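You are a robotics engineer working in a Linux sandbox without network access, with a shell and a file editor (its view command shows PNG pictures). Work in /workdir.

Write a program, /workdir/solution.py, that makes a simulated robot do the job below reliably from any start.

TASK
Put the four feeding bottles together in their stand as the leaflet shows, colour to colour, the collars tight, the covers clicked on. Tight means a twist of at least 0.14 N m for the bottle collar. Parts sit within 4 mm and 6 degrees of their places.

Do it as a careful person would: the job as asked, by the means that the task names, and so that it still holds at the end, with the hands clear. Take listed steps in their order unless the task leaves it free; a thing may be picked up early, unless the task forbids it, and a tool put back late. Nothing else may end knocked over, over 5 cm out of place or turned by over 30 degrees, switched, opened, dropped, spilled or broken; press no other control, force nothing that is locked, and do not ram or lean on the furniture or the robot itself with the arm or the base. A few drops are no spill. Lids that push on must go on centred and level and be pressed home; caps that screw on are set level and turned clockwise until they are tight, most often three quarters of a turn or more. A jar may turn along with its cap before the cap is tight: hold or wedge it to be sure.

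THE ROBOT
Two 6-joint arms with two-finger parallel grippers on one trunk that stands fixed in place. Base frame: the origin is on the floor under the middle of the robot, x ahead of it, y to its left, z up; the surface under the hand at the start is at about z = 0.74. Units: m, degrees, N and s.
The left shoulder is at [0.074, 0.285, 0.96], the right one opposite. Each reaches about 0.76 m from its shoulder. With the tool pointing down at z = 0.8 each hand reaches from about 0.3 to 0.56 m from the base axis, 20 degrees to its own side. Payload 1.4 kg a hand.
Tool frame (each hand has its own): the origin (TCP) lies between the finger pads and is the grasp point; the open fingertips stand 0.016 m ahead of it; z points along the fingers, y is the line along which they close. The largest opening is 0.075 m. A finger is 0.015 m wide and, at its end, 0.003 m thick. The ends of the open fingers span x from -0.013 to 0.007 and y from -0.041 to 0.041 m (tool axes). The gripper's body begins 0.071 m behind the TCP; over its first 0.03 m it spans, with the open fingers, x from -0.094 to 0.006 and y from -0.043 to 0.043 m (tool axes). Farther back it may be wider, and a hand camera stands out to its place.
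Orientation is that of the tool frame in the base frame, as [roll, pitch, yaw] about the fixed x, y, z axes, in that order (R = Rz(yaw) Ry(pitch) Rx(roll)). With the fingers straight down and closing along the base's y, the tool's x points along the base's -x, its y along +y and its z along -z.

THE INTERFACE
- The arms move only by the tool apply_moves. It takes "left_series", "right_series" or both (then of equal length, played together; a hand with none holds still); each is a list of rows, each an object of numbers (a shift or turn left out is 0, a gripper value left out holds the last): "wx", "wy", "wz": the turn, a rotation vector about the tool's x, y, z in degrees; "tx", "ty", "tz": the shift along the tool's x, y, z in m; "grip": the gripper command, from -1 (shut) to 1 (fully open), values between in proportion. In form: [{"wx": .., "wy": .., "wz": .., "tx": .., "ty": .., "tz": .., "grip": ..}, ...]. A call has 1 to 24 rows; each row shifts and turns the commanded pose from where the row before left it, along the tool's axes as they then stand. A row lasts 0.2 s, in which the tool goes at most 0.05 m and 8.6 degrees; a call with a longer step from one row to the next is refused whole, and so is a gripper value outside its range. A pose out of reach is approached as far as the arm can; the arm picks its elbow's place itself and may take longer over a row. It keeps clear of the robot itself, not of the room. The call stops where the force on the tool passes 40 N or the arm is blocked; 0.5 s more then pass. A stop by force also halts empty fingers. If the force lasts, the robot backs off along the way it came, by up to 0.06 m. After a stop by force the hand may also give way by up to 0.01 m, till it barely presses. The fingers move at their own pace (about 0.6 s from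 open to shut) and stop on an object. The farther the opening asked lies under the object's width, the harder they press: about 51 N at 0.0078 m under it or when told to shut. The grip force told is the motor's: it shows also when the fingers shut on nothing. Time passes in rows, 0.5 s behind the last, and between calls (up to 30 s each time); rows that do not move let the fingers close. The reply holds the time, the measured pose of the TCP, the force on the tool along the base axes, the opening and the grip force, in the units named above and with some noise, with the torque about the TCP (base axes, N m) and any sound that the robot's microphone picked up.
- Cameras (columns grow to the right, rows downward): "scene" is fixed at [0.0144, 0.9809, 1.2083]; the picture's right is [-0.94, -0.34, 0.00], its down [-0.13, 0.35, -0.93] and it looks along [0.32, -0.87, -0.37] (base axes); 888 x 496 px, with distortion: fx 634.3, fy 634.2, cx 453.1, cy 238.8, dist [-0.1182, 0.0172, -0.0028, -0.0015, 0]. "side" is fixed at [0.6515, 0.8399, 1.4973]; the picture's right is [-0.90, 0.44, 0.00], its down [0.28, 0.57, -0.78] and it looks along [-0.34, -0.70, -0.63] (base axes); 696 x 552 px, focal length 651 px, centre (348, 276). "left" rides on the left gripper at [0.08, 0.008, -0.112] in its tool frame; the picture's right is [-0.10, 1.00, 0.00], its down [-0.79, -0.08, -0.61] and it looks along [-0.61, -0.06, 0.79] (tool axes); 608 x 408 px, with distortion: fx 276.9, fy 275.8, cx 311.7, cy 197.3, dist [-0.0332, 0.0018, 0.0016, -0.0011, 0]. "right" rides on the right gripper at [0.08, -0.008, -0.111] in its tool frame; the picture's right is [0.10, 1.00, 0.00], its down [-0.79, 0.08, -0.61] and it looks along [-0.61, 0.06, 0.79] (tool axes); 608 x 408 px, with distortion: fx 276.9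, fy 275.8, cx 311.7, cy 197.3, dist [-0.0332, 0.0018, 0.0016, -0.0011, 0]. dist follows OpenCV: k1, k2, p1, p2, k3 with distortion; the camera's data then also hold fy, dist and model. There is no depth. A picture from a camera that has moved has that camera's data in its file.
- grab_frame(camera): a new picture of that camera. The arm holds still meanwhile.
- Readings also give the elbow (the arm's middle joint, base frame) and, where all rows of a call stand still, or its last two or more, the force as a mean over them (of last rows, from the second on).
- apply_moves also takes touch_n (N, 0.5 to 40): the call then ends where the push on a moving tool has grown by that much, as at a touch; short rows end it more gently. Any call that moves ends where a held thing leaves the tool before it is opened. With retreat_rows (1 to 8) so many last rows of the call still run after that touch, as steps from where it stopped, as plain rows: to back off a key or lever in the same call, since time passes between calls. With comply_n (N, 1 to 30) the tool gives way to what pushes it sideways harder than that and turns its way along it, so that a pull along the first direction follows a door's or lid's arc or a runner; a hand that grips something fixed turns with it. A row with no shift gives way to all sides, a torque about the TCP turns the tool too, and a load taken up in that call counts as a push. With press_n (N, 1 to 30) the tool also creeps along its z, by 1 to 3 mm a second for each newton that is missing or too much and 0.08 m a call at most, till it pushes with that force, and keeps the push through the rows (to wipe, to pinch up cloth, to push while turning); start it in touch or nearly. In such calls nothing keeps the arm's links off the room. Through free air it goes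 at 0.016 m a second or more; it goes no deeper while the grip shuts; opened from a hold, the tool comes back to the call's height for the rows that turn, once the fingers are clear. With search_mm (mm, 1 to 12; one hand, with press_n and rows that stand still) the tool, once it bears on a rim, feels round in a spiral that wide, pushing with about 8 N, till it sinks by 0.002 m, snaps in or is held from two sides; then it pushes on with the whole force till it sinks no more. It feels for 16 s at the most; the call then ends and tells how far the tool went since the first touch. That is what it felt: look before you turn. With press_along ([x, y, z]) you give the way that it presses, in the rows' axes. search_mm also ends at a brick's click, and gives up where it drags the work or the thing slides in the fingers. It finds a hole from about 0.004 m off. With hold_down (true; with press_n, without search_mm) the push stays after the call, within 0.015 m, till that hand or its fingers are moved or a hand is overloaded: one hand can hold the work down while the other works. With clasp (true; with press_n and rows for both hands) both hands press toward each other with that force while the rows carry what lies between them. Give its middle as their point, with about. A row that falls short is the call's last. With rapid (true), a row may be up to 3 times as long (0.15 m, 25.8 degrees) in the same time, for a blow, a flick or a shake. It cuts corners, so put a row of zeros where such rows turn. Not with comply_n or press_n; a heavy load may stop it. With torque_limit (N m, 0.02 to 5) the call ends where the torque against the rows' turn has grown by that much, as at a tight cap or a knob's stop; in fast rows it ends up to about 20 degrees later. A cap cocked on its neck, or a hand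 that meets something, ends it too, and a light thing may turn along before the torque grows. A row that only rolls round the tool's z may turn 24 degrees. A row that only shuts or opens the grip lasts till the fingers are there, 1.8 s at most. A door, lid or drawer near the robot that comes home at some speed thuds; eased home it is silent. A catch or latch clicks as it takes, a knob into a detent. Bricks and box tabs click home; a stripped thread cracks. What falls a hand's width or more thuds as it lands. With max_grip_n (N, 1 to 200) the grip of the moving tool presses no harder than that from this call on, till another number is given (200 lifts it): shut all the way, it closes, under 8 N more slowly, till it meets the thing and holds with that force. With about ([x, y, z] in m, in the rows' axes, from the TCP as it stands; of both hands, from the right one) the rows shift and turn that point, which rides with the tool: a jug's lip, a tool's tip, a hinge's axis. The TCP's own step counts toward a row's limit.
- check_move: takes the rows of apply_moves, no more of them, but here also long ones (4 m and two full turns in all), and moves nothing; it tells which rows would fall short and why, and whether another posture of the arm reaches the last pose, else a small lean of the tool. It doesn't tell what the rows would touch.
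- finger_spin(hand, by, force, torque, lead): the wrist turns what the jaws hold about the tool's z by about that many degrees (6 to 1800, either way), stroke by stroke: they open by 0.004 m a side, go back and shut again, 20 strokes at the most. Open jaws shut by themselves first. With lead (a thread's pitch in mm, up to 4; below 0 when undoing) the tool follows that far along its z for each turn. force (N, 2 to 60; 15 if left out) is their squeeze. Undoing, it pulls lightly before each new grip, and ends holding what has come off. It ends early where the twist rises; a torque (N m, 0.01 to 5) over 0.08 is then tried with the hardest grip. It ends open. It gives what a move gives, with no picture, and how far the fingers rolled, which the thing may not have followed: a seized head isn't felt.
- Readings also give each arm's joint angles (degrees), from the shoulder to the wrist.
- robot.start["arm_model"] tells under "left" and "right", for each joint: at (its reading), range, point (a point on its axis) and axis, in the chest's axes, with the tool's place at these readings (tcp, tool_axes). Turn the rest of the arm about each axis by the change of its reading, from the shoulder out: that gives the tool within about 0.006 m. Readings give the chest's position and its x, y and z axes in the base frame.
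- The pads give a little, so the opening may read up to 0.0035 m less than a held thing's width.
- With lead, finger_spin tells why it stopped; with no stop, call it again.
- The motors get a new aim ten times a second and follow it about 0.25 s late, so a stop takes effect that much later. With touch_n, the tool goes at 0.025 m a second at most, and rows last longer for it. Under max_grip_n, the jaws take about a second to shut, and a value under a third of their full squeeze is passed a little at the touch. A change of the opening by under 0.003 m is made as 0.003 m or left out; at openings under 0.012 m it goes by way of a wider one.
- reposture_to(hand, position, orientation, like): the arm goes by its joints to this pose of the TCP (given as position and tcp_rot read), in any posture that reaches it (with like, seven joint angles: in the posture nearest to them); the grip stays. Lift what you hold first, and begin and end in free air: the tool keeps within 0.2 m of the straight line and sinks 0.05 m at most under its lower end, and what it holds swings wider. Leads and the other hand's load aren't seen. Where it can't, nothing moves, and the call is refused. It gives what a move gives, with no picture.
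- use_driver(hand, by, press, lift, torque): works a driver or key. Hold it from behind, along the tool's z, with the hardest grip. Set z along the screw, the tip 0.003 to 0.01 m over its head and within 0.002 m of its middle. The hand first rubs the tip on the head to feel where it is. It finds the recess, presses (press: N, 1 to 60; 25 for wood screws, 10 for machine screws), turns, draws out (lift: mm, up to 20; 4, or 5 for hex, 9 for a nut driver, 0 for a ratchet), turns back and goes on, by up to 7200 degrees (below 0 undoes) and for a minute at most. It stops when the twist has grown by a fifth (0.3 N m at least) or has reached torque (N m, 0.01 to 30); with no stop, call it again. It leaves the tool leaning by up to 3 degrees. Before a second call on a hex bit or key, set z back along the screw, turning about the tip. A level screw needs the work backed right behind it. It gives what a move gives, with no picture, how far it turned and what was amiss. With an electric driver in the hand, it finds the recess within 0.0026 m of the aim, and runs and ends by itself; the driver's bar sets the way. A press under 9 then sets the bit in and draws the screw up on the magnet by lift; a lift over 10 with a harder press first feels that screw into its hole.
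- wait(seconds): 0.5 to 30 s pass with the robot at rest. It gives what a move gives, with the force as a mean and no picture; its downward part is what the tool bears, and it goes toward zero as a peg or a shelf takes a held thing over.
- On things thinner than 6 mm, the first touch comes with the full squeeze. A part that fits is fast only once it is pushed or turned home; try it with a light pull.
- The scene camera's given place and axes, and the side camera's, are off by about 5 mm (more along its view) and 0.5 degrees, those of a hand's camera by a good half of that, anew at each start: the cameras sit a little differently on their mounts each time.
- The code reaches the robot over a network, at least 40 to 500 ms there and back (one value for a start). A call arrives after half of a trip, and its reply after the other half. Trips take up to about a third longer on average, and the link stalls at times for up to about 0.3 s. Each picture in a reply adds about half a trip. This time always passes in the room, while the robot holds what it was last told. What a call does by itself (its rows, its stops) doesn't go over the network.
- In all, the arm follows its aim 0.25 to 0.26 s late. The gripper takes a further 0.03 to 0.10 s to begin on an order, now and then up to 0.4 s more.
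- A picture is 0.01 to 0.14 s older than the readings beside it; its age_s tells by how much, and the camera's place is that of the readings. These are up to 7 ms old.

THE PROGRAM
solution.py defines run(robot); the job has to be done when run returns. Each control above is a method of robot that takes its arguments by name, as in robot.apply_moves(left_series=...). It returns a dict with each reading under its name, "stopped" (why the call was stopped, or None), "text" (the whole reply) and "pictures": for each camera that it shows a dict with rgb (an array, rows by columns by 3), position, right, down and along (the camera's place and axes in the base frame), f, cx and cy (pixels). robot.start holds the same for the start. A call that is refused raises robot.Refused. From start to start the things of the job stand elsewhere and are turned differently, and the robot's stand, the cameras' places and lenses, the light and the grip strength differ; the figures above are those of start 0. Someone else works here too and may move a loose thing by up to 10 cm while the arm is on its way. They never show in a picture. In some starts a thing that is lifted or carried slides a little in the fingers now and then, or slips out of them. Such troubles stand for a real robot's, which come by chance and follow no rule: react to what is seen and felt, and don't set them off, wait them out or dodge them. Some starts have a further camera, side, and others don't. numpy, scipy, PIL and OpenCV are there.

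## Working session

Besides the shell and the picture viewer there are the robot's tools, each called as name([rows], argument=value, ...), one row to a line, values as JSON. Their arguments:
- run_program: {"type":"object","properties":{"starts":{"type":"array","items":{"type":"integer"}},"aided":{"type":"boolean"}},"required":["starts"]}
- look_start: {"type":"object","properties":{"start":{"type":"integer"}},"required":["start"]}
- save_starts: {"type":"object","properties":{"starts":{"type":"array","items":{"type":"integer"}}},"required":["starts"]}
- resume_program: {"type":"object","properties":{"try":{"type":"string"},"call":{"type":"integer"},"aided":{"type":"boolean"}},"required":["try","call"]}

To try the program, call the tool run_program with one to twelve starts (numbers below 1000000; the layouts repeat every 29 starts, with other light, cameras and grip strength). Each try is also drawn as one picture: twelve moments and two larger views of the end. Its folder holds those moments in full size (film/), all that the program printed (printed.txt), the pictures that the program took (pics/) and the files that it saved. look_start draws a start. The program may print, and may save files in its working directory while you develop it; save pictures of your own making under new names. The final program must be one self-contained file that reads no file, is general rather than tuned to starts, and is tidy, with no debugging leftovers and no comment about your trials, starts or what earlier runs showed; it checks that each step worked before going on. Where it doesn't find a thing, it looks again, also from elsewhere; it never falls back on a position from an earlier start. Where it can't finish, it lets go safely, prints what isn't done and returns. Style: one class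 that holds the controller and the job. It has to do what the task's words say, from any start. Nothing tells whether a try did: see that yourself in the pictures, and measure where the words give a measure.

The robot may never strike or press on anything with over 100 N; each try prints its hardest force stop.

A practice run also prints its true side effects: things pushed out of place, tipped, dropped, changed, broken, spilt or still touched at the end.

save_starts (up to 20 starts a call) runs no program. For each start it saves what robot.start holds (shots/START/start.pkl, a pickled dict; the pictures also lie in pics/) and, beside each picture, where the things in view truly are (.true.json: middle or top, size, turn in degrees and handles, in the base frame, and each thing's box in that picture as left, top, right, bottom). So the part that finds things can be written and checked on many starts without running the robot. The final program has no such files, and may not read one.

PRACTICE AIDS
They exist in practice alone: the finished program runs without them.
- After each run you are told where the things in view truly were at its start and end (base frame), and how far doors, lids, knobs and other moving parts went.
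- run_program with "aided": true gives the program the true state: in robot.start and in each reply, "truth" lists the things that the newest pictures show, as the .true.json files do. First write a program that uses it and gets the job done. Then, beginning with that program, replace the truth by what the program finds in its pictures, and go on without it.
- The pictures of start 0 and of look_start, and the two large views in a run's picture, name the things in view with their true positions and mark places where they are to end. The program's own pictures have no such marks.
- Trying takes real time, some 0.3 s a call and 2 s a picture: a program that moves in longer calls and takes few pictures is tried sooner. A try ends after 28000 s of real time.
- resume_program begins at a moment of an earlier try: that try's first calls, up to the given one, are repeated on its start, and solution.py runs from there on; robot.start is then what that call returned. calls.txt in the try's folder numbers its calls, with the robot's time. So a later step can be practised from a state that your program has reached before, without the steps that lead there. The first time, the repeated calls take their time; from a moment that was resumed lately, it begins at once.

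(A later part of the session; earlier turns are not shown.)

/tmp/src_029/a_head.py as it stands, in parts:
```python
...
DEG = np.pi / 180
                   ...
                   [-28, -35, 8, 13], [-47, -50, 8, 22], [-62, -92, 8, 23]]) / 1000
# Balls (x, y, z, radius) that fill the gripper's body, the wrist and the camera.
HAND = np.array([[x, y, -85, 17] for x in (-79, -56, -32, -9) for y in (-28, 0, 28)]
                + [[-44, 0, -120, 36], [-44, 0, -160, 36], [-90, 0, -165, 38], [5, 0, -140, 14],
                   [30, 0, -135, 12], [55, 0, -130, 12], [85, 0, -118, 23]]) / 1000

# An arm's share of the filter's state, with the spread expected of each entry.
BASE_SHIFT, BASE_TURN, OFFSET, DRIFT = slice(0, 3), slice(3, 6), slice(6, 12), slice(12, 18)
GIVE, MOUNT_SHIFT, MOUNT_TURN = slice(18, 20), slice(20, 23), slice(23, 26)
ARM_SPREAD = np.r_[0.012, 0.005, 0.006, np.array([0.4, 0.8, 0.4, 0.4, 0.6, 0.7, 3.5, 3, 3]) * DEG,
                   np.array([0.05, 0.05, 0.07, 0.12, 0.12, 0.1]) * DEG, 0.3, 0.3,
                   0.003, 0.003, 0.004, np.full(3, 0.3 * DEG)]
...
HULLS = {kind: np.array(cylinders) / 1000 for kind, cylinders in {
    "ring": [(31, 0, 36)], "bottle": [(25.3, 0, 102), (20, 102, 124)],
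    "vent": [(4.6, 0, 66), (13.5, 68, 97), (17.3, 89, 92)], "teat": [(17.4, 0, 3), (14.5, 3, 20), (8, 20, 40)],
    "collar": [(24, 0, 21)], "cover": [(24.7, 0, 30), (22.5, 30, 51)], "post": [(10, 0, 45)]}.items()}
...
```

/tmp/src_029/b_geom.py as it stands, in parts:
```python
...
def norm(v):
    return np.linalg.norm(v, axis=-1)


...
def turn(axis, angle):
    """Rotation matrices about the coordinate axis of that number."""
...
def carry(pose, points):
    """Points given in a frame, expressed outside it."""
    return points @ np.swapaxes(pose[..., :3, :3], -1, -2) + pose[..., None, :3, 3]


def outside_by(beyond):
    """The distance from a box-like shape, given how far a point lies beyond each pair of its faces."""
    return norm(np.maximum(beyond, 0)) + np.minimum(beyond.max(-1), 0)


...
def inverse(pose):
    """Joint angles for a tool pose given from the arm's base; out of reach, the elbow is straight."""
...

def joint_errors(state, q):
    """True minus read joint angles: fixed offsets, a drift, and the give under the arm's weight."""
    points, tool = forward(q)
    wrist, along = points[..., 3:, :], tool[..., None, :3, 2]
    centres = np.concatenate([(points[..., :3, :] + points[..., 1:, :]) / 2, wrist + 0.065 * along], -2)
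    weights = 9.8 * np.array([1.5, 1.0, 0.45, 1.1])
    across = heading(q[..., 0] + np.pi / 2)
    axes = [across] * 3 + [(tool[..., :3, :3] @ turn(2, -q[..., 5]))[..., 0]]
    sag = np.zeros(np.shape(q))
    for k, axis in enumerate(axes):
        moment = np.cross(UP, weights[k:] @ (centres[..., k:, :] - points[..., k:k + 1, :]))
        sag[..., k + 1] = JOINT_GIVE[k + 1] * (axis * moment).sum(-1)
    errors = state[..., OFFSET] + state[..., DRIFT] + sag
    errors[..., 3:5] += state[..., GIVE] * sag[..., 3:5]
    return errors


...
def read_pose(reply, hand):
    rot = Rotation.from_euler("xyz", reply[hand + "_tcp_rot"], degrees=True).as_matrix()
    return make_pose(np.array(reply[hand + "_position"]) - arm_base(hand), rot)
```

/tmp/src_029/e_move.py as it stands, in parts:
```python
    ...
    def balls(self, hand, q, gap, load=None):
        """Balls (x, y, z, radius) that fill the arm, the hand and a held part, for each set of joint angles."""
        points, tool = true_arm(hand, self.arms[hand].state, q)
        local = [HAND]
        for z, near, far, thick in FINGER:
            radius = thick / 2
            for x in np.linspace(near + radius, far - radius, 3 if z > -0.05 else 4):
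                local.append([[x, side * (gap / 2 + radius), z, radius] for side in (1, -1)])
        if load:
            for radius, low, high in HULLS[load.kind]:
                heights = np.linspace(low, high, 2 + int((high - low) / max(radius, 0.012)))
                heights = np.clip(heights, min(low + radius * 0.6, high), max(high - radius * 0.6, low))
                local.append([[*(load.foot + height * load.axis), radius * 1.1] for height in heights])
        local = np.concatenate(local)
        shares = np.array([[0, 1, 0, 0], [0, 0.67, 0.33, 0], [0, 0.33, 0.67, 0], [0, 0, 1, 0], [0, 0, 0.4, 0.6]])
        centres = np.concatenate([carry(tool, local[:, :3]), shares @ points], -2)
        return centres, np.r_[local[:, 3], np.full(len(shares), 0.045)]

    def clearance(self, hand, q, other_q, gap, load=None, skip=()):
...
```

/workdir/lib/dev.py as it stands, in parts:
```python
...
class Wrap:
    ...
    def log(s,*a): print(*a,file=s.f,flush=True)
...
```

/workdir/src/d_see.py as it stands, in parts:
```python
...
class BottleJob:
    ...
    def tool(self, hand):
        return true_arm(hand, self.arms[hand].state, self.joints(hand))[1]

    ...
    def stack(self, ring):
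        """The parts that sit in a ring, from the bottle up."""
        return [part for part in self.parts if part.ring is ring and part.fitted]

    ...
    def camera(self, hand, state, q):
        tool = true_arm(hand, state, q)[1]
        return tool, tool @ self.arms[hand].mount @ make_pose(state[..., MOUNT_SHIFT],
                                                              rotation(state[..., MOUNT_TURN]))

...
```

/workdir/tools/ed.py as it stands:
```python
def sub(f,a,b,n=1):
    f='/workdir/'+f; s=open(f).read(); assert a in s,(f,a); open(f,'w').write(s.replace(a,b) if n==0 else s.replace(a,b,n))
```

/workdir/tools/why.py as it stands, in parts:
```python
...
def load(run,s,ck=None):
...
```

```bash
cd /workdir; cat src/f_survey.py; cat lib/dev.py; cat tools/build.sh tools/ed.py tools/full.py
```

```text
    # ------------------------------------------------------------ searching

    def viewpoint(self, hand, target, azimuth, tilt, distance):
        """The tool pose from which the hand's camera has the target just above the fingers."""
        pose = tool_pose(target, azimuth, tilt)
        eye = self.arms[hand].mount[:3, 3] + distance * np.array([-np.sin(18 * DEG), 0, np.cos(18 * DEG)])
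        return shifted(pose, -pose[..., :3, :3] @ eye)

    def survey(self):
        """Looks over the whole table with each hand in turn, and then for whatever has not been seen."""
        views = []
        for hand, side in SIDE.items():
            self.park(other_hand(hand))
            for x, y, azimuth, tilt, distance in SURVEY:
                pose = self.viewpoint(hand, [x, side * y, TABLE], side * azimuth, tilt, distance)
                self.travel(hand, inverse(shifted(pose, -arm_base(hand))))
                view = self.look(hand)
                view.rgb, view.paint = view.rgb.astype(np.uint8), None
                views.append(view)
        if not all(self.search(ring) for ring in self.rings):
            raise RuntimeError("the stand is nowhere to be seen")
        self.find_fixtures(views)
        self.surveyed = True
        for part in self.parts:
            self.search(part)
        feet = np.array([part.foot for part in self.parts if part.known])
        self.work_area = feet.min(0) + 0.04, feet.max(0)

    def find_fixtures(self, views):
        """Places the drying rack and the leaflet, by their pale footprints on a plan of the table."""
        cell = 0.003
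        grid = np.stack(np.meshgrid(np.arange(0.1, 0.95, cell), np.arange(-0.6, 0.6, cell), TABLE + PLATE,
                                    indexing="ij"), -1)[:, :, 0]
        plans = {}
        for hand in SIDE:
            total, count = np.zeros(grid.shape), np.full(grid.shape[:2], 1e-3)
            for view in (view for view in views if view.hand == hand):
                self.aim(view)
                pixels, ray = project(view, grid), unit(grid - view.pose[:3, 3])
                weight = in_sight(view, pixels) * (ray @ view.pose[:3, 2] > 0.5) * ray[..., 2] ** 4
                total, count = total + weight[..., None] * sample(view.rgb, pixels), count + weight
            plans[hand] = total, count
        plan = (sum(total[..., 1] for total, _ in plans.values()) / sum(count for _, count in plans.values()))
        plan[from_box(grid, *self.stand()) < 0.006] = np.median(plan)
        offsets = cell * np.stack(np.meshgrid(*[np.arange(-85, 86)] * 2, 0, indexing="ij"), -1)[:, :, 0]

        def best_place(half, border, open_behind):
            places = []
            for angle in np.arange(-45, 45.1, 1.5) * DEG:
                local = offsets @ turn(2, angle)
                beyond = (np.abs(local[..., 1::-1]) - half).max(-1)
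                inside = ramp(beyond, cell / 2, -cell / 2)
                round_it = (1 - inside) * (beyond < border) * (local[..., 0] < (0 if open_behind else 1))
                score = cv2.filter2D(plan, -1, inside / inside.sum() - round_it / round_it.sum())
                places.append((score.max(), angle, np.unravel_index(score.argmax(), score.shape)))
            _, angle, index = max(places)
            return make_pose(grid[index] - PLATE * UP, turn(2, angle))

        rack, leaflet = best_place(RACK, 0.012, False), best_place(LEAFLET, 0.02, True)
        self.boxes["rack"] = rack, np.array([*RACK[::-1], PLATE])
        self.posts = [("post", foot, UP) for foot in carry(rack, np.outer(np.arange(-1.5, 2), [0, 0.06, 0]))]
        self.boxes["leaflet"] = (leaflet @ make_pose([0.085, 0, 0.12], turn(1, 30 * DEG)),
                                 np.array([0.045, LEAFLET[0] + 0.005, 0.175]))
        on_rack = outside_by(np.abs((grid - rack[:3, 3]) @ rack[:3, :3])[..., 1::-1] - RACK) < -0.004
        for hand, (total, count) in plans.items():
            colour = np.median(total[on_rack] / count[on_rack, None], 0).astype(np.float32)
            self.arms[hand].rack_hue = cv2.cvtColor(colour[None, None], cv2.COLOR_RGB2HSV)[0, 0, 0]

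    def stand(self):
        """The stand's plate as a box, its y along the rings."""
        feet = np.array([ring.foot for ring in self.rings])
        along = np.linalg.svd(feet - feet.mean(0))[2][0]
        return (make_pose(feet.mean(0), turn(2, np.arctan2(along[0], -along[1]))),
                np.array([*STAND[::-1], PLATE]))

    def fixtures(self):
        return [*self.boxes.values()] + ([self.stand()] if self.surveyed else [])

    def inspect(self, point, distance):
        """Looks at a point from a free place in plain sight of it, a different one each time."""
        azimuths, tilts = np.meshgrid(np.arange(0, 360, 15), [-65, -55, 10, 20, 30, 40])
        choices = []
        for hand in SIDE:
            poses = self.viewpoint(hand, point, azimuths.ravel(), tilts.ravel(), distance)
            cost = self.costs(hand, poses, 0.02 * UP, self.gap(hand)) + self.random.uniform(0, 2, len(poses))
            q = self.solve(hand, poses)
            cost += 0.5 * norm(q - self.joints(hand)) + 5 * (self.headroom(hand, q) < 0)
            sight = unit((poses @ self.arms[hand].mount)[:, :3, 3] - point)
            for eye in self.eyes[-3:]:
                cost += 3 * (norm(sight - unit(eye - point)) < 0.45)
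            for part in self.parts:
                if not part.lost and not part.hand and norm((part.foot - point)[:2]) > 0.03:
                    cost += 3 * np.isfinite(ray_hits(part.kind, part.foot, part.axis, point, sight))
            choices.append((cost.min(), hand, poses[cost.argmin()]))
        cost, hand, pose = min(choices, key=lambda choice: choice[0])
        if np.isfinite(cost):
            self.park(other_hand(hand))
            self.travel(hand, self.solve(hand, pose))
            self.look(hand)

    def search(self, part):
        """Looks for a lost part, from where it last was outwards. Returns whether its place is known."""
        def middle():
            return part.foot + part.axis * PAINTED_MIDDLE[part.kind]

        spots = np.array([[x, y, TABLE + 0.03] for x in (0.27, 0.44, 0.61) for y in np.arange(-0.56, 0.6, 0.16)])
        if part.foot.any():
            spots = [middle()] * 3 + list(spots[np.argsort(norm(spots - middle()))])
        for spot in spots:
            if part.lost:
                self.inspect(spot, 0.3)
            for _ in range(6):
                if not part.lost and part.sightings < 0:  # an odd pose has to hold from other sides, too
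                    self.inspect(middle(), 0.25)
        return not part.lost

    def find_stand(self):
        """Looks for the stand, with all that sits in it, if it has been moved. Returns whether its place is known."""
        for tried in range(10):
            if not self.stand_lost:
                break
            state, cov, middle = self.state.copy(), self.cov.copy(), self.stand()[0][:3, 3]
            self.doubt([*filter(self.in_stand, self.parts)], [0.04, 0.04, 0], [0, 0, 0.12], middle)
            for ring in self.rings:
                self.doubt([ring, *self.stack(ring)], [0.002, 0.002, 0], 0)
            self.inspect(middle + 0.05 * UP, 0.36 + 0.02 * (tried % 4))
            if self.stand_lost:
                self.state[:], self.cov = state, cov
        return not self.stand_lost
from devtools import *
import time,traceback,re
class Wrap:
    def __init__(s,robot,n=0): s.r=robot;s.start=robot.start;s.n=n;s.f=open('log.txt','a');s.truth=None;s.t=0
    def log(s,*a): print(*a,file=s.f,flush=True)
    def __getattr__(s,name):
        if name=='Refused': return s.r.Refused
        def f(**k):
            r=getattr(s.r,name)(**k);s.n+=1
            if r.get('truth'): s.truth=r['truth']
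            if 'time_s' in r:
                s.t=r['time_s'];hs=[h for h in SIDE if h+'_series' in k or k.get('hand')==h] or list(SIDE)
                o=' '.join('%s=%s'%(a,len(b) if a.endswith('series') else np.round(b,4) if not isinstance(b,str) else b) for a,b in k.items())
                s.log('  #%d %.1f %s'%(s.n,s.t,o if name=='apply_moves' else name+' '+o),*['%s %s F%s T%s g%.1f/%.0f'%(r[h+'_position'],r[h+'_tcp_rot'],r[h+'_force'],r[h+'_torque'],r[h+'_finger_gap']*1e3,r[h+'_gripper_force']) for h in hs],
                   *[l for l in r['text'].split('\n') if not re.match('time_s|left_|right_|chest|truth|.*joints allow',l)],*([a+'='+str(b) for a,b in r.items() if not re.match('time_s|left_|right_|chest|truth|text|pictures|stopped|.*joints allow',a)]))
            return r
        return f
class Dev(BottleJob):
    keep=2;cap=3000;EXTRA=('surveyed','work_area','heard','eyes','stand_lost','knocks')
    def __init__(s,robot):
        super().__init__(Wrap(robot));s.npic=0;s.log=s.robot.log;os.makedirs('d',exist_ok=True);s.tag=''
    def open_view(s,hand,pic):
        if s.keep: pickle.dump(dict(cam=hand,tag=s.tag,pic=pic,r={k:v for k,v in s.reply.items() if k not in('pictures','text','truth')},job=s.pack() if s.keep>1 else None),open('d/%03d.pkl'%s.npic,'wb'))
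        return super().open_view(hand,pic)
    def look(s,hand):
        was=[p.lost for p in s.parts];v=super().look(hand);cv2.imwrite('d/%03d.jpg'%s.npic,overlay(s,v,2)[:620],[1,85])
        s.log('  look %d #%d %s'%(s.npic,s.robot.n,hand),' '.join('%s%s%d'%(p.kind[:3],p.paint[0],p.match*100) for p in s.parts if p.known and p.shown>=8),*['%s:%s%s'%('LOST' if p.lost else 'FOUND',s.nm(p),np.round(p.foot*1e3)) for p,w in zip(s.parts,was) if w!=p.lost and s.surveyed]);s.npic+=1;s.tell();return v
    watch=None
    def tell(s):
        if s.watch is None or not s.robot.truth: return
        s.log('  TRUTH',*['%s %s yaw %.0f tilt %.0f;'%(KN[t['name']],np.round(np.array(t['centre'])*1e3),t['yaw'],t['tilt']) for t in s.robot.truth if t['name']=='bottle stand' or KN.get(t['name']) in('bottle','collar') and norm((t['centre']-s.watch.foot)[:2])<.04])
    def tighten(s,p):
        s.watch=p.ring
        try: super().tighten(p)
        finally: s.watch=None
    def nm(s,p): return p.kind+str((p.index[0]-2*ARM_SIZE)//6%4)+p.paint[0]
    def advance(s,p):
        if s.robot.t>s.cap: raise SystemError('cap')
        s.nstep=getattr(s,'nstep',0)+1;s.save('%d'%s.robot.n);s.log('STEP',s.nm(p),'ring',p.ring.paint,'setbacks',p.setbacks,'t %.0f cpu %.0f'%(s.robot.t,time.process_time()),p.foot*1e3,p.axis)
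        try: super().advance(p)
        except Exception as e: s.log('TROUBLE',s.nm(p),repr(e),[f.name for f in traceback.extract_tb(e.__traceback__)][2:]);raise
    def plan(s,p,aside=False):
        t=time.process_time();r=super().plan(p,aside);s.log(' PLAN %.1f'%r.cost,*([s.nm(p),r.hand,'h%.0f'%(r.grip.height*1e3),'z',r.pose[:3,2],'lean %.0f'%(angle_between(-r.pose[:3,2],p.axis)/DEG),r.spot] if np.isfinite(r.cost) else []),'cpu %.1f'%(time.process_time()-t));return r
    def check_hold(s,p,*A,**K):
        s.old=p.foot.copy(),p.axis.copy()
        try: return super().check_hold(p,*A,**K)
        finally: s.log(' HOLD',s.nm(p),p.foot*1e3,p.axis*100,'m%.2f s%.2f g%.1f'%(p.match,p.share,s.gap(p.hand)*1e3),s.err(p),*(['SLID',d*1e3,'%.0f'%a] if ((a:=angle_between(p.axis,s.old[1])/DEG)>4)|(norm(d:=p.foot-s.old[0]+p.grip.height*(p.axis-s.old[1]))>.0025) else []))
    def true_of(s,p):
        f,a=s.where(p);m=f+a*PROFILES[p.kind][-1,1]/2;c=[t for t in s.robot.truth or [] if KN.get(t['name'])==p.kind and norm(t['centre']-m)<.03]
        return (np.array(c[0]['centre'])-m,c[0]['tilt'],np.arccos(a[2])/DEG) if c else None
    def err(s,p):
        a=s.true_of(p)
        if not a: return ''
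        o='TILT %.0f/%.0f'%a[1:]
        for q in (s.stack(p.ring) if p.ring else [])[::-1]:
            if b:=s.true_of(q): return o+' ERR %s %s'%(q.kind,((a[0]-b[0])*1e3).round(1))
        return o
    def go(s,h,path):
        try: super().go(h,path)
        finally:
            if (d:=norm((forward(path[-1])[1]-read_pose(s.reply,h))[:3,3]))>.015: s.log('  GOMISS %.0f'%(d*1e3))
    def feel_down(s,p,above,press):
        r=super().feel_down(p,above,press);s.log(' DOWN',s.nm(p),'%.1f'%(r*1e3),s.miss(p.hand,above(0),p.foot)[0]*1e3);return r
    def find_stand(s):
        if s.stand_lost: s.log(' STANDLOST')
        return super().find_stand()
    def let_go(s,h):
        p=s.arms[h].held
        if p and p.ring: f,a=s.where(p);s.log(' LETGO',s.nm(p),(f-s.seat(p)[0])*1e3 if p.kind=='bottle' or s.stack(p.ring) else f*1e3,a*100)
        super().let_go(h)
    def verify(s,p,fresh=False):
        try: super().verify(p,fresh)
        finally: s.log(' VERIFY',s.nm(p),(p.foot+HANDLING[p.kind].rim*(p.axis-s.seat(p)[1])-s.seat(p)[0])*1e3,p.axis*100,'m%.2f s%.2f f%.2f'%(p.match,p.share,p.filled),s.err(p)[:12])
    def choose_stroke(s,*a):
        r=super().choose_stroke(*a);s.log(' STROKE',r.hand,'cost %.1f angle %.0f'%(r.cost,r.angle/DEG),'z',r.pose[:3,2],'lean',r.lean/DEG);return r
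    def film(s,tag,cams=('side',)):
        for c in cams:
            if c in s.robot.start['pictures'] or 1:
                try: r=s.robot.grab_frame(camera=c)
                except Exception: continue
                cv2.imwrite('d/%s_%s.jpg'%(tag,c),np.asarray(r['pictures'][c]['rgb'])[...,::-1])
    def pack(s):
        ix=lambda p:None if p is None else [q is p for q in s.parts].index(True)
        enc=lambda v:('part',ix(v)) if any(v is q for q in s.parts) else v
        return dict(state=s.state.copy(),cov=s.cov.astype(np.float32),parts=[{k:enc(v) for k,v in vars(p).items() if k not in('foot','axis')} for p in s.parts],
            arms={h:{k:enc(v) for k,v in vars(a).items() if k!='state'} for h,a in s.arms.items()},posts=s.posts,boxes=s.boxes,n=s.robot.n,npic=s.npic,
            extra={k:getattr(s,k) for k in getattr(s,'EXTRA',()) if hasattr(s,k)})
    def unpack(s,d):
        dec=lambda v:s.parts[v[1]] if isinstance(v,tuple) and v and isinstance(v[0],str) and v[0]=='part' else v
        s.state[:]=d['state'];s.cov=d['cov'].astype(float);s.posts=d['posts'];s.boxes=d['boxes'];s.robot.n=d['n'];s.npic=d['npic']
        for p,v in zip(s.parts,d['parts']): vars(p).update({k:dec(x) for k,x in v.items()})
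        for h,v in d['arms'].items(): vars(s.arms[h]).update({k:dec(x) for k,x in v.items()})
        for p in s.parts: p.failed=list(p.failed)
        vars(s).update(d['extra']);s.random=d.get('rng',s.random)
    def save(s,name):
        d=s.pack();d['cov']=s.cov.copy();d['rng']=s.random;pickle.dump(d,open('ck_%s.pkl'%name,'wb'));s.log('CHECKPOINT',name,s.robot.n)
    def get(s,kind,paint=None,near=None):
        c=[p for p in s.parts if p.kind==kind and p.known and paint in(None,p.paint)]
        return c[0] if near is None else min(c,key=lambda p:norm((p.foot+p.axis*PROFILES[kind][-1,1]/2)[:2]-near))
def guarded(J,f):
    try: f()
    except BaseException:
        J.log(traceback.format_exc());J.save('crash');raise
def startno(): return int(re.search(r'start(\d+)',os.getcwd()).group(1))
def resumed(robot,path):
    import copy
    st=pickle.load(open('/workdir/shots/%d/start.pkl'%(startno()%29),'rb'));real=robot.start
    class R:
        start=st;Refused=robot.Refused
        def __getattr__(s,n): return getattr(robot,n)
    J=Dev(R());J.unpack(pickle.load(open(path,'rb')));J.reply=real
    if 'time_s' not in real: J.call('wait',seconds=0.5)
    if not all('aim' in a for a in pickle.load(open(path,'rb'))['arms'].values()):
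        for h in SIDE: J.arms[h].aim=read_pose(J.reply,h)
    if not all('lag' in a for a in pickle.load(open(path,'rb'))['arms'].values()):
        for h in SIDE: J.arms[h].q=inverse(J.arms[h].aim)
    return J
#!/bin/bash
cat /workdir/src/[a-z]_*.py > /workdir/lib/job.py
def sub(f,a,b,n=1):
    f='/workdir/'+f; s=open(f).read(); assert a in s,(f,a); open(f,'w').write(s.replace(a,b) if n==0 else s.replace(a,b,n))
import sys;sys.path.insert(0,'/workdir/lib')
from dev import *
def run(robot):
    J=Dev(robot)
    guarded(J,J.run);J.log('END t %.0f cpu %.0f pics %d calls %d'%(J.robot.t,time.process_time(),J.npic,J.robot.n),'not done',[J.nm(p) for p in J.parts[4:] if not p.done])
```

```bash
cd /workdir; cat src/c_vis.py; grep -rh "leant" runs/029_*/calls.txt runs/029_*/log.txt 2>/dev/null | head -10; ls runs | tail -15; ls runs/029_start54
```

```text
# ---------------------------------------------------------------- pictures

def camera_pose(picture):
    axes = np.stack([picture["right"], picture["down"], picture["along"]], 1)
    return make_pose(np.array(picture["position"]), Rotation.from_matrix(axes).as_matrix())


def make_view(picture, rack_hue):
    """A picture with its lens, and for each paint a map of how well the pixels agree with it."""
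    rgb = np.asarray(picture["rgb"], np.float32)
    hue, saturation, value = cv2.split(cv2.cvtColor(cv2.GaussianBlur(rgb, (0, 0), 0.7), cv2.COLOR_RGB2HSV))
    paint = {"white": ramp(saturation, 0.3, 0.17) * ramp(value, 75, 115)}
    for name, hue0, hue1, sat0, sat1, chroma, bright in PAINTS:
        if name == "pale blue":  # a blue cast brings the rack's hue up to that of the vents
            hue0 += float(np.clip(rack_hue - 178, 0, 16))
        agreement = (ramp(hue, hue0 - 3, hue0 + 3) * ramp(hue, hue1 + 3, hue1 - 3)
                     * ramp(saturation, sat0 * 0.8, sat0 * 1.2) * ramp(saturation, sat1 * 1.15, sat1 * 0.85)
                     * ramp(saturation * value, chroma * 0.7, chroma * 1.3)
                     * ramp(value, bright * 0.8 - 1, bright * 1.2))
        paint[name] = np.maximum(agreement, paint.get(name, 0))
    return Record(rgb=rgb, paint=paint, size=np.array(rgb.shape[1::-1]), pose=camera_pose(picture),
                  focal=np.array([picture["f"], picture.get("fy", picture["f"])]),
                  centre=np.array([picture["cx"], picture["cy"]]) - 0.5,
                  lens=np.array(picture.get("dist", [0] * 5), float))


def project(view, points):
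    local = (points - view.pose[:3, 3]) @ view.pose[:3, :3]
    x, y = np.moveaxis(np.clip(local[..., :2] / np.maximum(local[..., 2:], 1e-3), -2, 2), -1, 0)
    k1, k2, p1, p2, k3 = view.lens
    r2 = np.minimum(x * x + y * y, 2.5)
    gain = 1 + r2 * (k1 + r2 * (k2 + r2 * k3))
    return view.centre + view.focal * np.stack([x * gain + 2 * p1 * x * y + p2 * (r2 + 2 * x * x),
                                                y * gain + p1 * (r2 + 2 * y * y) + 2 * p2 * x * y], -1)


def pixel_slopes(view, points):
    """How the points' pixels change as the points move."""
    steps = project(view, points[..., None, :] + 1e-5 * np.eye(3)) - project(view, points)[..., None, :]
    return np.swapaxes(steps, -1, -2) / 1e-5


def rays(view, pixels):
    flat = ((np.reshape(pixels, (-1, 1, 2)) - view.centre) / view.focal).astype(float)
    flat = cv2.undistortPoints(flat, np.eye(3), view.lens)[:, 0]
    return unit(np.c_[flat, np.ones(len(flat))]) @ view.pose[:3, :3].T


def at_height(view, pixel, height):
    """The point of that height which a pixel shows."""
    eye, ray = view.pose[:3, 3], rays(view, pixel)[0]
    return eye + ray * (height - eye[2]) / min(ray[2], -0.05)


def sample(image, pixels):
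    pixels = np.asarray(pixels, np.float32)
    return cv2.remap(image, pixels[..., 0], pixels[..., 1], cv2.INTER_LINEAR, borderMode=cv2.BORDER_REPLICATE)


def ray_hits(kind, foot, axis, eye, directions):
    """How far along each ray a part's surface lies; infinite where the ray misses it."""
    profile = PROFILES[kind]
    (r0, h0), (r1, h1) = profile[:-1].T, profile[1:].T + [[0], [1e-6]]
    height, climb = (eye - foot) @ axis, (directions @ axis)[:, None] + 1e-9
    origin, sideways = eye - foot - height * axis, directions - climb * axis
    a, b = (sideways ** 2).sum(1)[:, None], (sideways @ origin)[:, None]
    start, span = (h0 - height) / climb, (h1 - h0) / climb
    square = a * span ** 2 - (r1 - r0) ** 2 + 1e-18
    linear = (a * start + b) * span - r0 * (r1 - r0)
    root = linear ** 2 - square * (a * start ** 2 + 2 * b * start + origin @ origin - r0 ** 2)
    share = (np.multiply.outer([-1, 1], np.sqrt(np.maximum(root, 0))) - linear) / square
    distance = start + share * span
    return np.where((root >= 0) & (share >= 0) & (share <= 1) & (distance > 0), distance, np.inf).min((0, 2))


def subset(record, keep):
    return Record(**{name: values[keep] for name, values in vars(record).items()})


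def outline(view, kind, foot, axis, spacing=3.0):
    """Points along a part's outline and circles as the view would show them, with outward normals."""
    profile, axes, eye = PROFILES[kind], axes_round(axis), view.pose[:3, 3]
    local = (eye - foot) @ axes
    step = spacing * max(0.08, norm(local - profile[-1, 1] * UP / 2)) / view.focal[0]
    rows = []
    for radius, height, mark in [(*corner, RIM) for corner in profile[1:-1]] + CIRCLES.get(kind, []):
        angles = np.arange(0, 2 * np.pi, min(step / radius, 0.8))
        rows.append(np.c_[angles, np.tile([radius, height, 0, 0, mark], (len(angles), 1))])
    for low, high in zip(profile[1:-2], profile[2:-1]):
        slope = high - low
        grazing = (low[0] * slope[1] - (low[1] - local[2]) * slope[0]) / (slope[1] * norm(local[:2]) + 1e-12)
        if abs(grazing) < 1:
            count = max(1, int(norm(slope) / step))
            along = low + np.outer((np.arange(count) + 0.5) / count, slope)
            for angle in np.arctan2(local[1], local[0]) + np.arccos(grazing) * np.array([-1, 1]):
                rows.append(np.c_[np.full(count, angle), along, np.tile([*slope, RIM], (count, 1))])
    angle, radius, height, widen, rise, mark = np.concatenate(rows).T[..., None]
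    radial = heading(angle[:, 0]) @ axes.T
    points = foot + radius * radial + height * axis
    tangent = np.where(rise > 0, widen * radial + rise * axis, np.cross(axis, radial))
    ray, distance = unit(points - eye), norm(points - eye)
    normal = unit(np.cross(tangent, ray))
    one, other = (ray_hits(kind, foot, axis, eye, unit(ray + sign * 0.15 / view.focal[0] * normal))
                  for sign in (1, -1))
    outward = np.select([mark == HOLE, mark == LABEL_FOOT], [-radial, -axis], axis)
    mark = mark[:, 0]
    normal *= np.where(mark == RIM, np.where(np.isinf(one), 1, -1), np.sign((normal * outward).sum(1)))[:, None]
    facing = np.abs(np.maximum(one, other) - distance) < 0.002
    shown = np.where(mark == RIM, np.isinf(one) != np.isinf(other), facing)
    slopes = pixel_slopes(view, points)
    across = unit(np.einsum("nij,nj->ni", slopes, tangent)[:, ::-1] * [1, -1])
    across *= np.sign(np.einsum("ni,nij,nj->n", across, slopes, normal))[:, None]
    painted = np.full(len(points), True)
    if kind == "bottle":
        inner = unit(ray - 2 / view.focal[0] * normal)
        height = local[2] + np.minimum(ray_hits(kind, foot, axis, eye, inner), 9) * (inner @ axis)
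        painted = (LABEL[0] < height) & (height < LABEL[1])
    line = Record(points=points, pixels=project(view, points), across=across, mark=mark, distance=distance,
                  slopes=np.einsum("ni,nij->nj", across, slopes), painted=painted)
    return subset(line, shown & (painted | (mark == RIM)) & (ray @ view.pose[:3, 2] > 0.3))


def in_sight(view, pixels):
    """Which pixels lie in the picture and are not covered by the hand."""
    inside = ((pixels > 3) & (pixels < view.size - 4)).all(-1)
    column, row = np.moveaxis(np.clip(pixels, 0, view.size - 1).astype(int), -1, 0)
    return inside & ~view.covered[row, column]


def find_edges(view, line, colour, reach, lenient=False):
    """Searches across an outline for the edge of that paint: offsets in pixels and their weights.

    Lenient, it also takes a plain contrast, as shade or sheen may hide the paint on either side.
    """
    steps = np.arange(-reach - 3, reach + 3.01, 0.5)
    pixels = line.pixels[:, None] + steps[:, None] * line.across[:, None]
    paint, rgb = sample(view.paint[colour], pixels), sample(view.rgb, pixels)
    if not line.painted.all():
        paint[~line.painted] = sample(view.paint["white"], pixels[~line.painted])
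    lit = paint * rgb.max(2)
    lit = np.minimum(1, 1.5 * (lit / (lit.max(1, keepdims=True) + 10)) ** 2)
    paint = np.where((line.mark == HOLE)[:, None], lit, paint)
    count, rows = len(steps) - 12, np.arange(len(pixels))

    def beside(values, side):
        return sum(values[:, 6 + side * k:6 + side * k + count] for k in range(2, 6)) / 4

    fall = beside(paint, -1) - beside(paint, 1)
    if lenient:
        contrast = norm(beside(rgb, -1) - beside(rgb, 1))
        fall = np.maximum(fall, (0.6 + 0.2 * beside(paint, -1)) * contrast / (contrast + 25))
    rough = (fall * (1 - 0.3 * (steps[6:-6] / reach) ** 2)).argmax(1) + 6
    change = (rgb[rows, rough - 4] + rgb[rows, rough - 5] - rgb[rows, rough + 4] - rgb[rows, rough + 5]) / 2
    level = np.einsum("nsc,nc->ns", rgb, unit(change))
    drop = np.pad(level[:, :-4] + level[:, 1:-3] - level[:, 3:-1] - level[:, 4:], ((0, 0), (2, 2)))
    peak = rough - 3 + drop[rows[:, None], rough[:, None] + np.arange(-3, 4)].argmax(1)
    before, top, after = (drop[rows, peak + k] for k in (-1, 0, 1))
    offset = steps[peak] + 0.25 * np.clip((before - after) / np.minimum(before - 2 * top + after, -1e-6), -1, 1)
    offset += 0.4 * (change.sum(1) < 0)  # a bright background bleeds into the part
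    found = (fall[rows, rough - 6] > 0.35) & (norm(change) > 18) & (top >= np.maximum(before, after))
    return offset, found * np.clip(norm(change) / 60, 0, 1)


def best_shift(paint, line, window):
    """The shift, up to a window of pixels, at which an outline best encloses paint, and how well it does."""
    line = subset(line, line.painted & (line.mark != HOLE))
    line = subset(line, slice(None, None, len(line.mark) // 60 + 1))
    size = 2 * window + 1
    total = np.zeros((size, size), np.float32)
    for sign in (1, -1):
        for pixel in line.pixels - sign * 2 * line.across:
            total += sign * cv2.getRectSubPix(paint, (size, size), tuple(pixel))
    row, column = np.unravel_index(total.argmax(), total.shape)
    return np.array([column, row]) - window, total.max() / max(len(line.mark), 8)
  #209 340.2 left_series=2 [0.3112, 0.0701, 0.7696] [-172.2, -7.9, 98.4] F[0.6, -0.8, 1.6] T[-0.03, -0.03, -0.01] g46.9/0 the left forearm leant on something, up to 5 N the left forearm leant on something, up to 5 N=
  #210 341.0 left_series=1 [0.3118, 0.0685, 0.7663] [-172.9, -7.0, 98.4] F[3.2, -2.1, 1.3] T[-0.09, -0.08, 0.0] g46.9/0 the left forearm leant on something, up to 5 N the left forearm leant on something, up to 5 N=
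  #211 341.8 left_series=1 [0.31, 0.0707, 0.7679] [-172.1, -7.4, 98.4] F[2.2, -1.8, 1.2] T[-0.11, -0.13, -0.01] g46.9/0 the left forearm leant on something, up to 5 N the left forearm leant on something, up to 5 N=
  #212 342.9 left_series=2 [0.3161, 0.0651, 0.7743] [-171.4, -8.6, 98.2] F[-0.4, 1.3, 1.4] T[-0.03, -0.02, -0.01] g46.9/0 the left forearm leant on something, up to 5 N the left forearm leant on something, up to 5 N=
  #220 352.4 left_series=1 [0.3174, 0.0643, 0.7885] [-171.6, -15.3, 99.1] F[1.4, -1.8, 1.3] T[-0.04, -0.04, -0.01] g46.9/0 the left forearm leant on something, up to 4 N the left forearm leant on something, up to 4 N=
  #221 353.2 left_series=1 [0.3156, 0.0662, 0.7889] [-171.1, -15.5, 99.1] F[-3.3, 1.2, 1.9] T[-0.09, -0.13, -0.01] g46.9/0 the left forearm leant on something, up to 5 N the left forearm leant on something, up to 5 N=
  #223 354.9 left_series=3 [0.3258, 0.0568, 0.7751] [-173.8, -11.6, 99.8] F[0.9, -3.4, 4.1] T[-0.19, -0.18, 0.03] g46.9/0 the left forearm leant on something, up to 11 N the left forearm leant on something, up to 11 N=
  #224 356.1 left_series=3 [0.3207, 0.0605, 0.7746] [-173.5, -12.3, 99.8] F[1.0, -2.0, 6.7] T[-0.26, -0.26, 0.01] g46.9/0 the left forearm leant on something, up to 17 N the left forearm leant on something, up to 17 N=
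  #225 357.1 left_series=2 [0.3193, 0.062, 0.7719] [-173.5, -12.4, 99.6] F[-0.7, -2.4, 8.7] T[-0.39, -0.35, 0.0] g46.9/0 the left forearm leant on something, up to 20 N the left forearm leant on something, up to 20 N=
  #226 358.1 left_series=2 [0.3189, 0.0623, 0.7713] [-173.4, -12.7, 99.5] F[-1.8, -1.4, 11.7] T[-0.47, -0.44, 0.0] g46.9/0 the left forearm leant on something, up to 23 N the left forearm leant on something, up to 23 N=
028_start51
028_start53
028_start55
029_start29
029_start32
029_start34
029_start36
029_start38
029_start54
029_start60
029_start64
029_start66
029_start69
029_start70
029_start84
calls.txt
ck_110.pkl
ck_141.pkl
ck_175.pkl
ck_202.pkl
ck_215.pkl
ck_230.pkl
ck_260.pkl
ck_285.pkl
ck_311.pkl
ck_339.pkl
ck_365.pkl
ck_392.pkl
ck_422.pkl
ck_448.pkl
ck_537.pkl
ck_54.pkl
ck_627.pkl
ck_710.pkl
ck_809.pkl
ck_82.pkl
ck_848.pkl
ck_893.pkl
ck_939.pkl
d
film
film.png
log.txt
pics
printed.txt
solution.py
```

```bash
cd /workdir; cat tools/why.py; cat tools/lg.sh; grep -n "CHECKPOINT\|STEP\|TROUBLE\|PLAN" runs/029_start54/log.txt | sed -n 18,40p | cut -c1-200; grep -c "leant" runs/0*/log.txt | grep -v ":0"
```

```text
"""why.py run start name : why a part can't be picked (after the earlier kinds are fitted)"""
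import sys;sys.path.insert(0,'/workdir/lib');sys.path.insert(0,'/workdir/tools')
from dev import *
os.chdir('/tmp')
def load(run,s,ck=None):
    class Rb: start=pickle.load(open('/workdir/shots/%d/start.pkl'%(s%29),'rb'));Refused=KeyError
    J=Dev(Rb());J.keep=0;J.log=lambda *a:None
    f=f'/workdir/runs/{run}_start{s}/ck_{ck}.pkl' if ck else sorted(glob.glob(f'/workdir/runs/{run}_start{s}/ck_*.pkl'),key=os.path.getmtime)[0]
    J.unpack(pickle.load(open(f,'rb')));J.surveyed=True
    if J.work_area is None: feet=np.array([p.foot for p in J.parts if p.known]);J.work_area=feet.min(0)+.04,feet.max(0)
    if J.parts[4].ring is None or not ck:
        J.share_out()
        for p in J.parts: p.setbacks=0
    return J
def limiter(J,hand,q,gap,skip=()):
    c,r=J.balls(hand,q[None],gap);c=c[0];R={'table':c[:,2]-TABLE+.003}
    for n,(kind,foot,axis) in [(J.nm(p),(p.kind,p.foot,p.axis)) for p in J.parts if p.known and not any(p is o for o in skip)]+[('post%d'%i,p) for i,p in enumerate(J.posts)]:
        o=c-foot;al=o@axis;out=norm(o-al[:,None]*axis)
        R[n]=np.min([outside_by(np.stack([out-ra,np.maximum(s-al,al-e)],-1)) for ra,s,e in HULLS[kind]],0)
    for n,b in {**J.boxes,'stand':J.stand()}.items(): R[n]=from_box(c,*b)
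    n=min(R,key=lambda n:(R[n]-r).min());return n,(R[n]-r).argmin()
def why(J,hand,poses,ways,gap,skip=()):
    P=poses.reshape(-1,4,4);W=np.broadcast_to(ways,poses.shape[:-2]+(3,)).reshape(-1,3);ok=P[:,2,2]<.2;P=P[ok];W=W[ok]
    q=J.solve(hand,shifted(P[:,None],np.array([[0],[.2],[.55],[1]])*W[:,None]));m=np.minimum(q-JOINT_LOW,JOINT_HIGH-q)
    m0=m[:,0].min(1);mm=m.min((1,2));i=mm.argmax()
    o='  %s at-grip ok %d, with way %d (best margin %.0f joint %d)'%(hand,(m0>1.5*DEG).sum(),(mm>1.5*DEG).sum(),mm[i]/DEG,m[i].min(0).argmin())
    ok=mm>1.5*DEG
    if ok.any():
        room=np.array([J.clearance(hand,q[ok,k],parked(other_hand(hand)),gap,skip=skip) for k in range(4)]);i=room.min(0).argmax();k=room[:,i].argmin()
        o+=' best room %.1f at stage %d %s z %s'%(room[k,i]*1e3,k,limiter(J,hand,q[ok][i,k],gap,skip),P[ok][i,:3,2])
    print(o)
def whypart(J,p):
    print(J.nm(p),p.foot*1e3,p.axis,'ring',p.ring.foot*1e3)
    for g in GRIPS[p.kind]:
        print(' grip',g.height);poses=poses_round(p.foot+g.height*p.axis,p.axis,LEANS,PINCH+[0,0,g.short])
        for h in SIDE: why(J,h,poses,-STANDOFF*poses[...,:3,2],g.opening)
    g=GRIPS[p.kind][0];print(' fit');poses=poses_round(J.seat(p)[0]+g.height*UP,UP,LEANS,PINCH)
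    for h in SIDE: why(J,h,poses,HANDLING[p.kind].pauses[0]*UP,g.opening,[p])
if __name__=='__main__':
    J=load(sys.argv[1],int(sys.argv[2]))
    while p:=J.next_part():
        if p.lost: p.setbacks=99;continue
        seat=J.seat(p)[0]
        if J.plan(p,seat).cost==np.inf: whypart(J,p)
        J.set_part(p,seat,UP,.001,.01);p.fitted=p.done=True
#!/bin/bash
# short log: lg.sh run [from] [to]
sed -E 's/(left|right)_series/\1/g; s/, /,/g; s/ +/ /g; s/max_grip_n/G/' /workdir/runs/$1/log.txt | sed -n "${2:-1},${3:-\$}p" | cut -c1-${W:-230}
250: PLAN 4.2 vent0p left h90 z [-0.2   0.16 -0.97] lean 70 None cpu 1.4
261:TROUBLE vent0p RuntimeError('the left hand does not get to its place') ['bring', 'pick', 'settle']
265:CHECKPOINT 215 215
266:STEP vent0p ring blue setbacks 1 t 346 cpu 110 [283.14 178.37 743.49] [ 0.2  -0.97  0.15]
267: PLAN 4.4 vent0p left h90 z [-0.22  0.29 -0.93] lean 62 None cpu 1.3
285:TROUBLE vent0p RuntimeError('the left hand does not get to its place') ['bring', 'pick', 'settle']
290:CHECKPOINT 230 230
291:STEP vent0p ring blue setbacks 2 t 363 cpu 112 [283.78 178.43 743.59] [ 0.24 -0.96  0.15]
292: PLAN 4.5 vent0p left h90 z [-0.17 -0.01 -0.98] lean 80 None cpu 1.3
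330:CHECKPOINT 260 260
331:STEP vent1p ring green setbacks 0 t 396 cpu 116 [520.73 144.49 744.96] [ 0.99 -0.08  0.14]
332: PLAN 6.5 vent1p left h90 z [ 0.37 -0.2  -0.91] lean 105 (array([0.34, 0.35, 0.74]), array([0.99, 0.  , 0.14])) cpu 0.8
363:CHECKPOINT 285 285
364:STEP vent1p ring green setbacks 0.5 t 422 cpu 118 [335.05 350.07 744.46] [ 0.99 -0.02  0.14]
365: PLAN 3.6 vent1p left h90 z [-0.12  0.   -0.99] lean 75 None cpu 0.7
398:CHECKPOINT 311 311
399:STEP vent3p ring pink setbacks 0 t 450 cpu 120 [270.79 244.11 742.69] [-0.1  -0.97  0.24]
400: PLAN 6.7 vent3p left h90 z [ 0.17  0.09 -0.98] lean 70 None cpu 1.2
435:CHECKPOINT 339 339
436:STEP teat1y ring blue setbacks 0 t 482 cpu 124 [320.59 -36.28 740.2 ] [0. 0. 1.]
437: PLAN 2.4 teat1y left h15 z [ 0.13 -0.22 -0.97] lean 15 None cpu 2.0
470:CHECKPOINT 365 365
471:STEP teat2y ring yellow setbacks 0 t 514 cpu 130 [ 331.88 -206.22  740.28] [0. 0. 1.]
runs/029_start54/log.txt:16
```

```bash
cd /workdir; cat > /tmp/e1.py <<'EOF'
import sys;sys.path.insert(0,'/workdir/tools')
from ed import sub
sub('src/a_head.py','''# Balls (x, y, z, radius) that fill the gripper's body, the wrist and the camera.
HAND = np.array([[x, y, -85, 17] for x in (-79, -56, -32, -9) for y in (-28, 0, 28)]
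                + [[-44, 0, -120, 36], [-44, 0, -160, 36], [-90, 0, -165, 38], [5, 0, -140, 14],
                   [30, 0, -135, 12], [55, 0, -130, 12], [85, 0, -118, 23]]) / 1000
''','''# Balls (x, y, z, radius) that fill the gripper's body, the wrist and the camera.
HAND = np.array([[x, y, -85, 17] for x in (-79, -56, -32, -9) for y in (-28, 0, 28)]
                + [[-44, 0, -120, 36], [-44, 0, -160, 36], [5, 0, -140, 14],
                   [30, 0, -135, 12], [55, 0, -130, 12], [85, 0, -118, 23]]) / 1000
# Balls that fill the arm: the shares of shoulder, elbow, forearm's end and wrist in their centres, how far they
# stand out along the axis of the wrist's motor, and their radii.
ARM = np.array([[0, 1, 0, 0, 0, 0.045], [0, 0.67, 0.33, 0, 0, 0.045], [0, 0.33, 0.67, 0, 0, 0.045],
                [0, 0, 1, 0, 0, 0.045], [0, 0, 0.4, 0.6, 0, 0.045], [0, 0, 0, 1, 0.045, 0.035],
                [0, 0, 0, 1, 0.073, 0.037], [0, 0, 0.4, 0.6, 0.068, 0.033]])
''')
sub('src/e_move.py','''        shares = np.array([[0, 1, 0, 0], [0, 0.67, 0.33, 0], [0, 0.33, 0.67, 0], [0, 0, 1, 0], [0, 0, 0.4, 0.6]])
        centres = np.concatenate([carry(tool, local[:, :3]), shares @ points], -2)
        return centres, np.r_[local[:, 3], np.full(len(shares), 0.045)]
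''','''        links = ARM[:, :4] @ points - ARM[:, 4:5] * wrist_axis(tool, q)[..., None, :]
        return np.concatenate([carry(tool, local[:, :3]), links], -2), np.r_[local[:, 3], ARM[:, 5]]
''')
sub('src/b_geom.py','''def joint_errors(state, q):''','''def wrist_axis(tool, q):
    """The axis about which the wrist bends sideways."""
    return (tool[..., :3, :3] @ turn(2, -q[..., 5]))[..., 0]


def joint_errors(state, q):''')
sub('src/b_geom.py','''[(tool[..., :3, :3] @ turn(2, -q[..., 5]))[..., 0]]
    sag''','''[wrist_axis(tool, q)]
    sag''')
EOF
python3 /tmp/e1.py; tools/build.sh
cat > /tmp/t1.py <<'EOF'
import sys;sys.path.insert(0,'/workdir/tools')
from why import *
import re
J=load('029',54,230)
for l in open('/workdir/runs/029_start54/log.txt'):
    m=re.match(r'\s+#(\d+) \S+ left_series=\d+ (\[.*?\]) (\[.*?\])',l)
    if m and (202<=int(m[1])<=260):
        r={'left_position':eval(m[2]),'left_tcp_rot':eval(m[3])};q=inverse(read_pose(r,'left'))
        c,rr=J.balls('left',q[None],.047);c=c[0][-3:];rr=rr[-3:]
        best=[]
        for p in J.parts:
            if p.kind=='bottle':
                o=c-p.foot;al=o@p.axis;out=norm(o-al[:,None]*p.axis)
                best.append(np.min([outside_by(np.stack([out-ra,np.maximum(s-al,al-e)],-1)) for ra,s,e in HULLS['bottle']],0)-rr)
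        print(m[1],(np.min(best,0)*1e3).round(0),re.findall(r'up to \d+',l)[:1],(q/DEG).round(0))
EOF
python3 /tmp/t1.py
```

```text
204 [65. 53. 87.] [] [-45.  43.  83.  66.   2.  36.]
206 [35. 19. 52.] [] [-46.  45.  89.  58.   2.  35.]
207 [32. 15. 48.] [] [-46.  45.  89.  58.   2.  35.]
209 [19. -1. 32.] ['up to 5'] [-46.  47.  91.  53.   2.  35.]
210 [20. -1. 32.] ['up to 5'] [-46.  46.  92.  51.   2.  35.]
211 [20. -1. 32.] ['up to 5'] [-46.  46.  92.  52.   2.  35.]
212 [16.  0. 34.] ['up to 5'] [-46.  48.  87.  57.   2.  36.]
214 [53. 39. 73.] [] [-46.  44.  84.  66.   2.  36.]
217 [44. 30. 63.] [] [-48.  51.  72.  76.  -2.  33.]
219 [14. -1. 32.] [] [-47.  53.  78.  68.  -1.  33.]
220 [13. -1. 32.] ['up to 4'] [-47.  53.  78.  67.  -1.  33.]
221 [13. -2. 32.] ['up to 5'] [-47.  53.  78.  67.  -1.  33.]
223 [ 8. -4. 30.] ['up to 11'] [-47.  52.  80.  61.  -1.  33.]
224 [ 8. -6. 28.] ['up to 17'] [-47.  52.  82.  60.  -1.  32.]
225 [ 7. -9. 25.] ['up to 20'] [-47.  52.  82.  60.  -1.  32.]
226 [  6. -10.  24.] ['up to 23'] [-47.  52.  82.  60.  -1.  32.]
227 [ 1. -8. 25.] ['up to 23'] [-47.  59.  67.  72.  -1.  32.]
229 [11. -5. 28.] ['up to 17'] [-46.  60.  64.  84.  -1.  32.]
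232 [46. 37. 71.] ['up to 8'] [-40.  39.  95.  59.   6.  37.]
234 [46. 41. 74.] [] [-41.  38.  99.  48.   7.  36.]
236 [27. 20. 52.] [] [-42.  41. 101.  43.   7.  36.]
237 [27. 20. 51.] [] [-43.  41. 101.  43.   7.  36.]
239 [52. 45. 78.] [] [-42.  37. 100.  48.   7.  36.]
241 [225. 243. 259.] [] [-54.   7. 132. -34. -57. -16.]
243 [225. 244. 260.] [] [-54.   7. 132. -35. -57. -15.]
244 [175. 192. 208.] [] [-54.  18. 137. -51. -57. -16.]
246 [173. 190. 206.] [] [-55.  19. 138. -53. -58. -15.]
247 [175. 191. 207.] [] [-54.  19. 138. -52. -57. -15.]
248 [164. 179. 196.] [] [-55.  22. 139. -57. -57. -15.]
249 [160. 175. 192.] [] [-55.  24. 138. -57. -58. -16.]
250 [158. 173. 190.] [] [-55.  24. 138. -58. -58. -16.]
251 [156. 171. 188.] [] [-55.  25. 138. -59. -58. -16.]
252 [154. 168. 185.] [] [-55.  26. 138. -60. -58. -16.]
253 [152. 166. 183.] [] [-55.  27. 139. -61. -58. -16.]
254 [151. 166. 182.] [] [-55.  27. 139. -62. -58. -16.]
255 [151. 165. 182.] [] [-55.  27. 138. -62. -58. -16.]
257 [185. 203. 218.] [] [-54.  17. 136. -51. -58. -15.]
259 [234. 246. 273.] [] [-38.  14.  96.  36.  -4.  -7.]
```

```bash
cd /workdir; grep -n "TROUBLE" runs/029_*/log.txt | cut -c1-200
```

```text
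runs/029_start29/log.txt:411:TROUBLE vent0p RuntimeError('the right arm was stopped: it is out of reach') ['bring', 'pick', 'settle', 'glide', 'go', 'go']
runs/029_start32/log.txt:569:TROUBLE teat2y RuntimeError('the teat does not sit in its place') ['bring', 'verify', 'verify']
runs/029_start32/log.txt:579:TROUBLE teat2y RuntimeError('it is not where it was') ['bring', 'pick']
runs/029_start34/log.txt:429:TROUBLE teat2y RuntimeError('it is not where it was') ['bring', 'pick']
runs/029_start34/log.txt:440:TROUBLE teat2y RuntimeError('it is not where it was') ['bring', 'pick']
runs/029_start36/log.txt:478:TROUBLE teat3y RuntimeError('the teat does not sit in its place') ['bring', 'verify', 'verify']
runs/029_start36/log.txt:520:TROUBLE teat3y RuntimeError('the teat does not sit in its place') ['bring', 'verify', 'verify']
runs/029_start36/log.txt:529:TROUBLE teat3y RuntimeError('it is not where it was') ['bring', 'pick']
runs/029_start36/log.txt:1043:TROUBLE collar1b RuntimeError('the right hand does not get to its place') ['bring', 'put', 'settle']
runs/029_start54/log.txt:261:TROUBLE vent0p RuntimeError('the left hand does not get to its place') ['bring', 'pick', 'settle']
runs/029_start54/log.txt:285:TROUBLE vent0p RuntimeError('the left hand does not get to its place') ['bring', 'pick', 'settle']
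runs/029_start64/log.txt:108:TROUBLE bottle2y RuntimeError('the right arm was stopped: stopped in row 19 (right hand): the held thing left the tool; the commanded pose is now the measured one') ['brin
runs/029_start64/log.txt:139:TROUBLE bottle2y RuntimeError('the left hand does not get to its place') ['bring', 'pick', 'settle']
runs/029_start64/log.txt:523:TROUBLE teat3y RuntimeError('the teat does not sit in its place') ['bring', 'verify', 'verify']
runs/029_start64/log.txt:803:TROUBLE collar3g RuntimeError('it is not where it was') ['bring', 'pick']
runs/029_start64/log.txt:1619:TROUBLE cover2y RuntimeError('it has not clicked') ['click']
runs/029_start66/log.txt:97:TROUBLE bottle0p RuntimeError('it is not where it was') ['bring', 'make_way', 'pick']
runs/029_start66/log.txt:820:TROUBLE collar2y RuntimeError('the right hand does not get to its place') ['tighten', 'tighten', 'screw', 'settle']
runs/029_start66/log.txt:1072:TROUBLE collar1b RuntimeError('no hand can get it to its place') ['bring']
runs/029_start66/log.txt:1079:TROUBLE collar1b RuntimeError('no hand can get it to its place') ['bring']
runs/029_start66/log.txt:1085:TROUBLE collar1b RuntimeError('no hand can get it to its place') ['bring']
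runs/029_start66/log.txt:1091:TROUBLE collar1b RuntimeError('no hand can get it to its place') ['bring']
runs/029_start66/log.txt:1097:TROUBLE collar1b RuntimeError('no hand can get it to its place') ['bring']
runs/029_start66/log.txt:1103:TROUBLE collar1b RuntimeError('no hand can get it to its place') ['bring']
runs/029_start66/log.txt:1109:TROUBLE collar1b RuntimeError('no hand can get it to its place') ['bring']
runs/029_start66/log.txt:1115:TROUBLE collar1b RuntimeError('no hand can get it to its place') ['bring']
runs/029_start66/log.txt:1121:TROUBLE collar1b RuntimeError('no hand can get it to its place') ['bring']
runs/029_start69/log.txt:516:TROUBLE teat3y RuntimeError('the teat does not sit in its place') ['bring', 'verify', 'verify']
runs/029_start69/log.txt:1121:TROUBLE cover0p RuntimeError('it is not where it was') ['bring', 'pick']
runs/029_start70/log.txt:610:TROUBLE collar1b RuntimeError('it is not where it was') ['bring', 'pick']
runs/029_start70/log.txt:620:TROUBLE collar1b RuntimeError('it is not where it was') ['bring', 'pick']
runs/029_start70/log.txt:1284:TROUBLE cover3g RuntimeError('the hand cannot put it there') ['bring', 'put']
```

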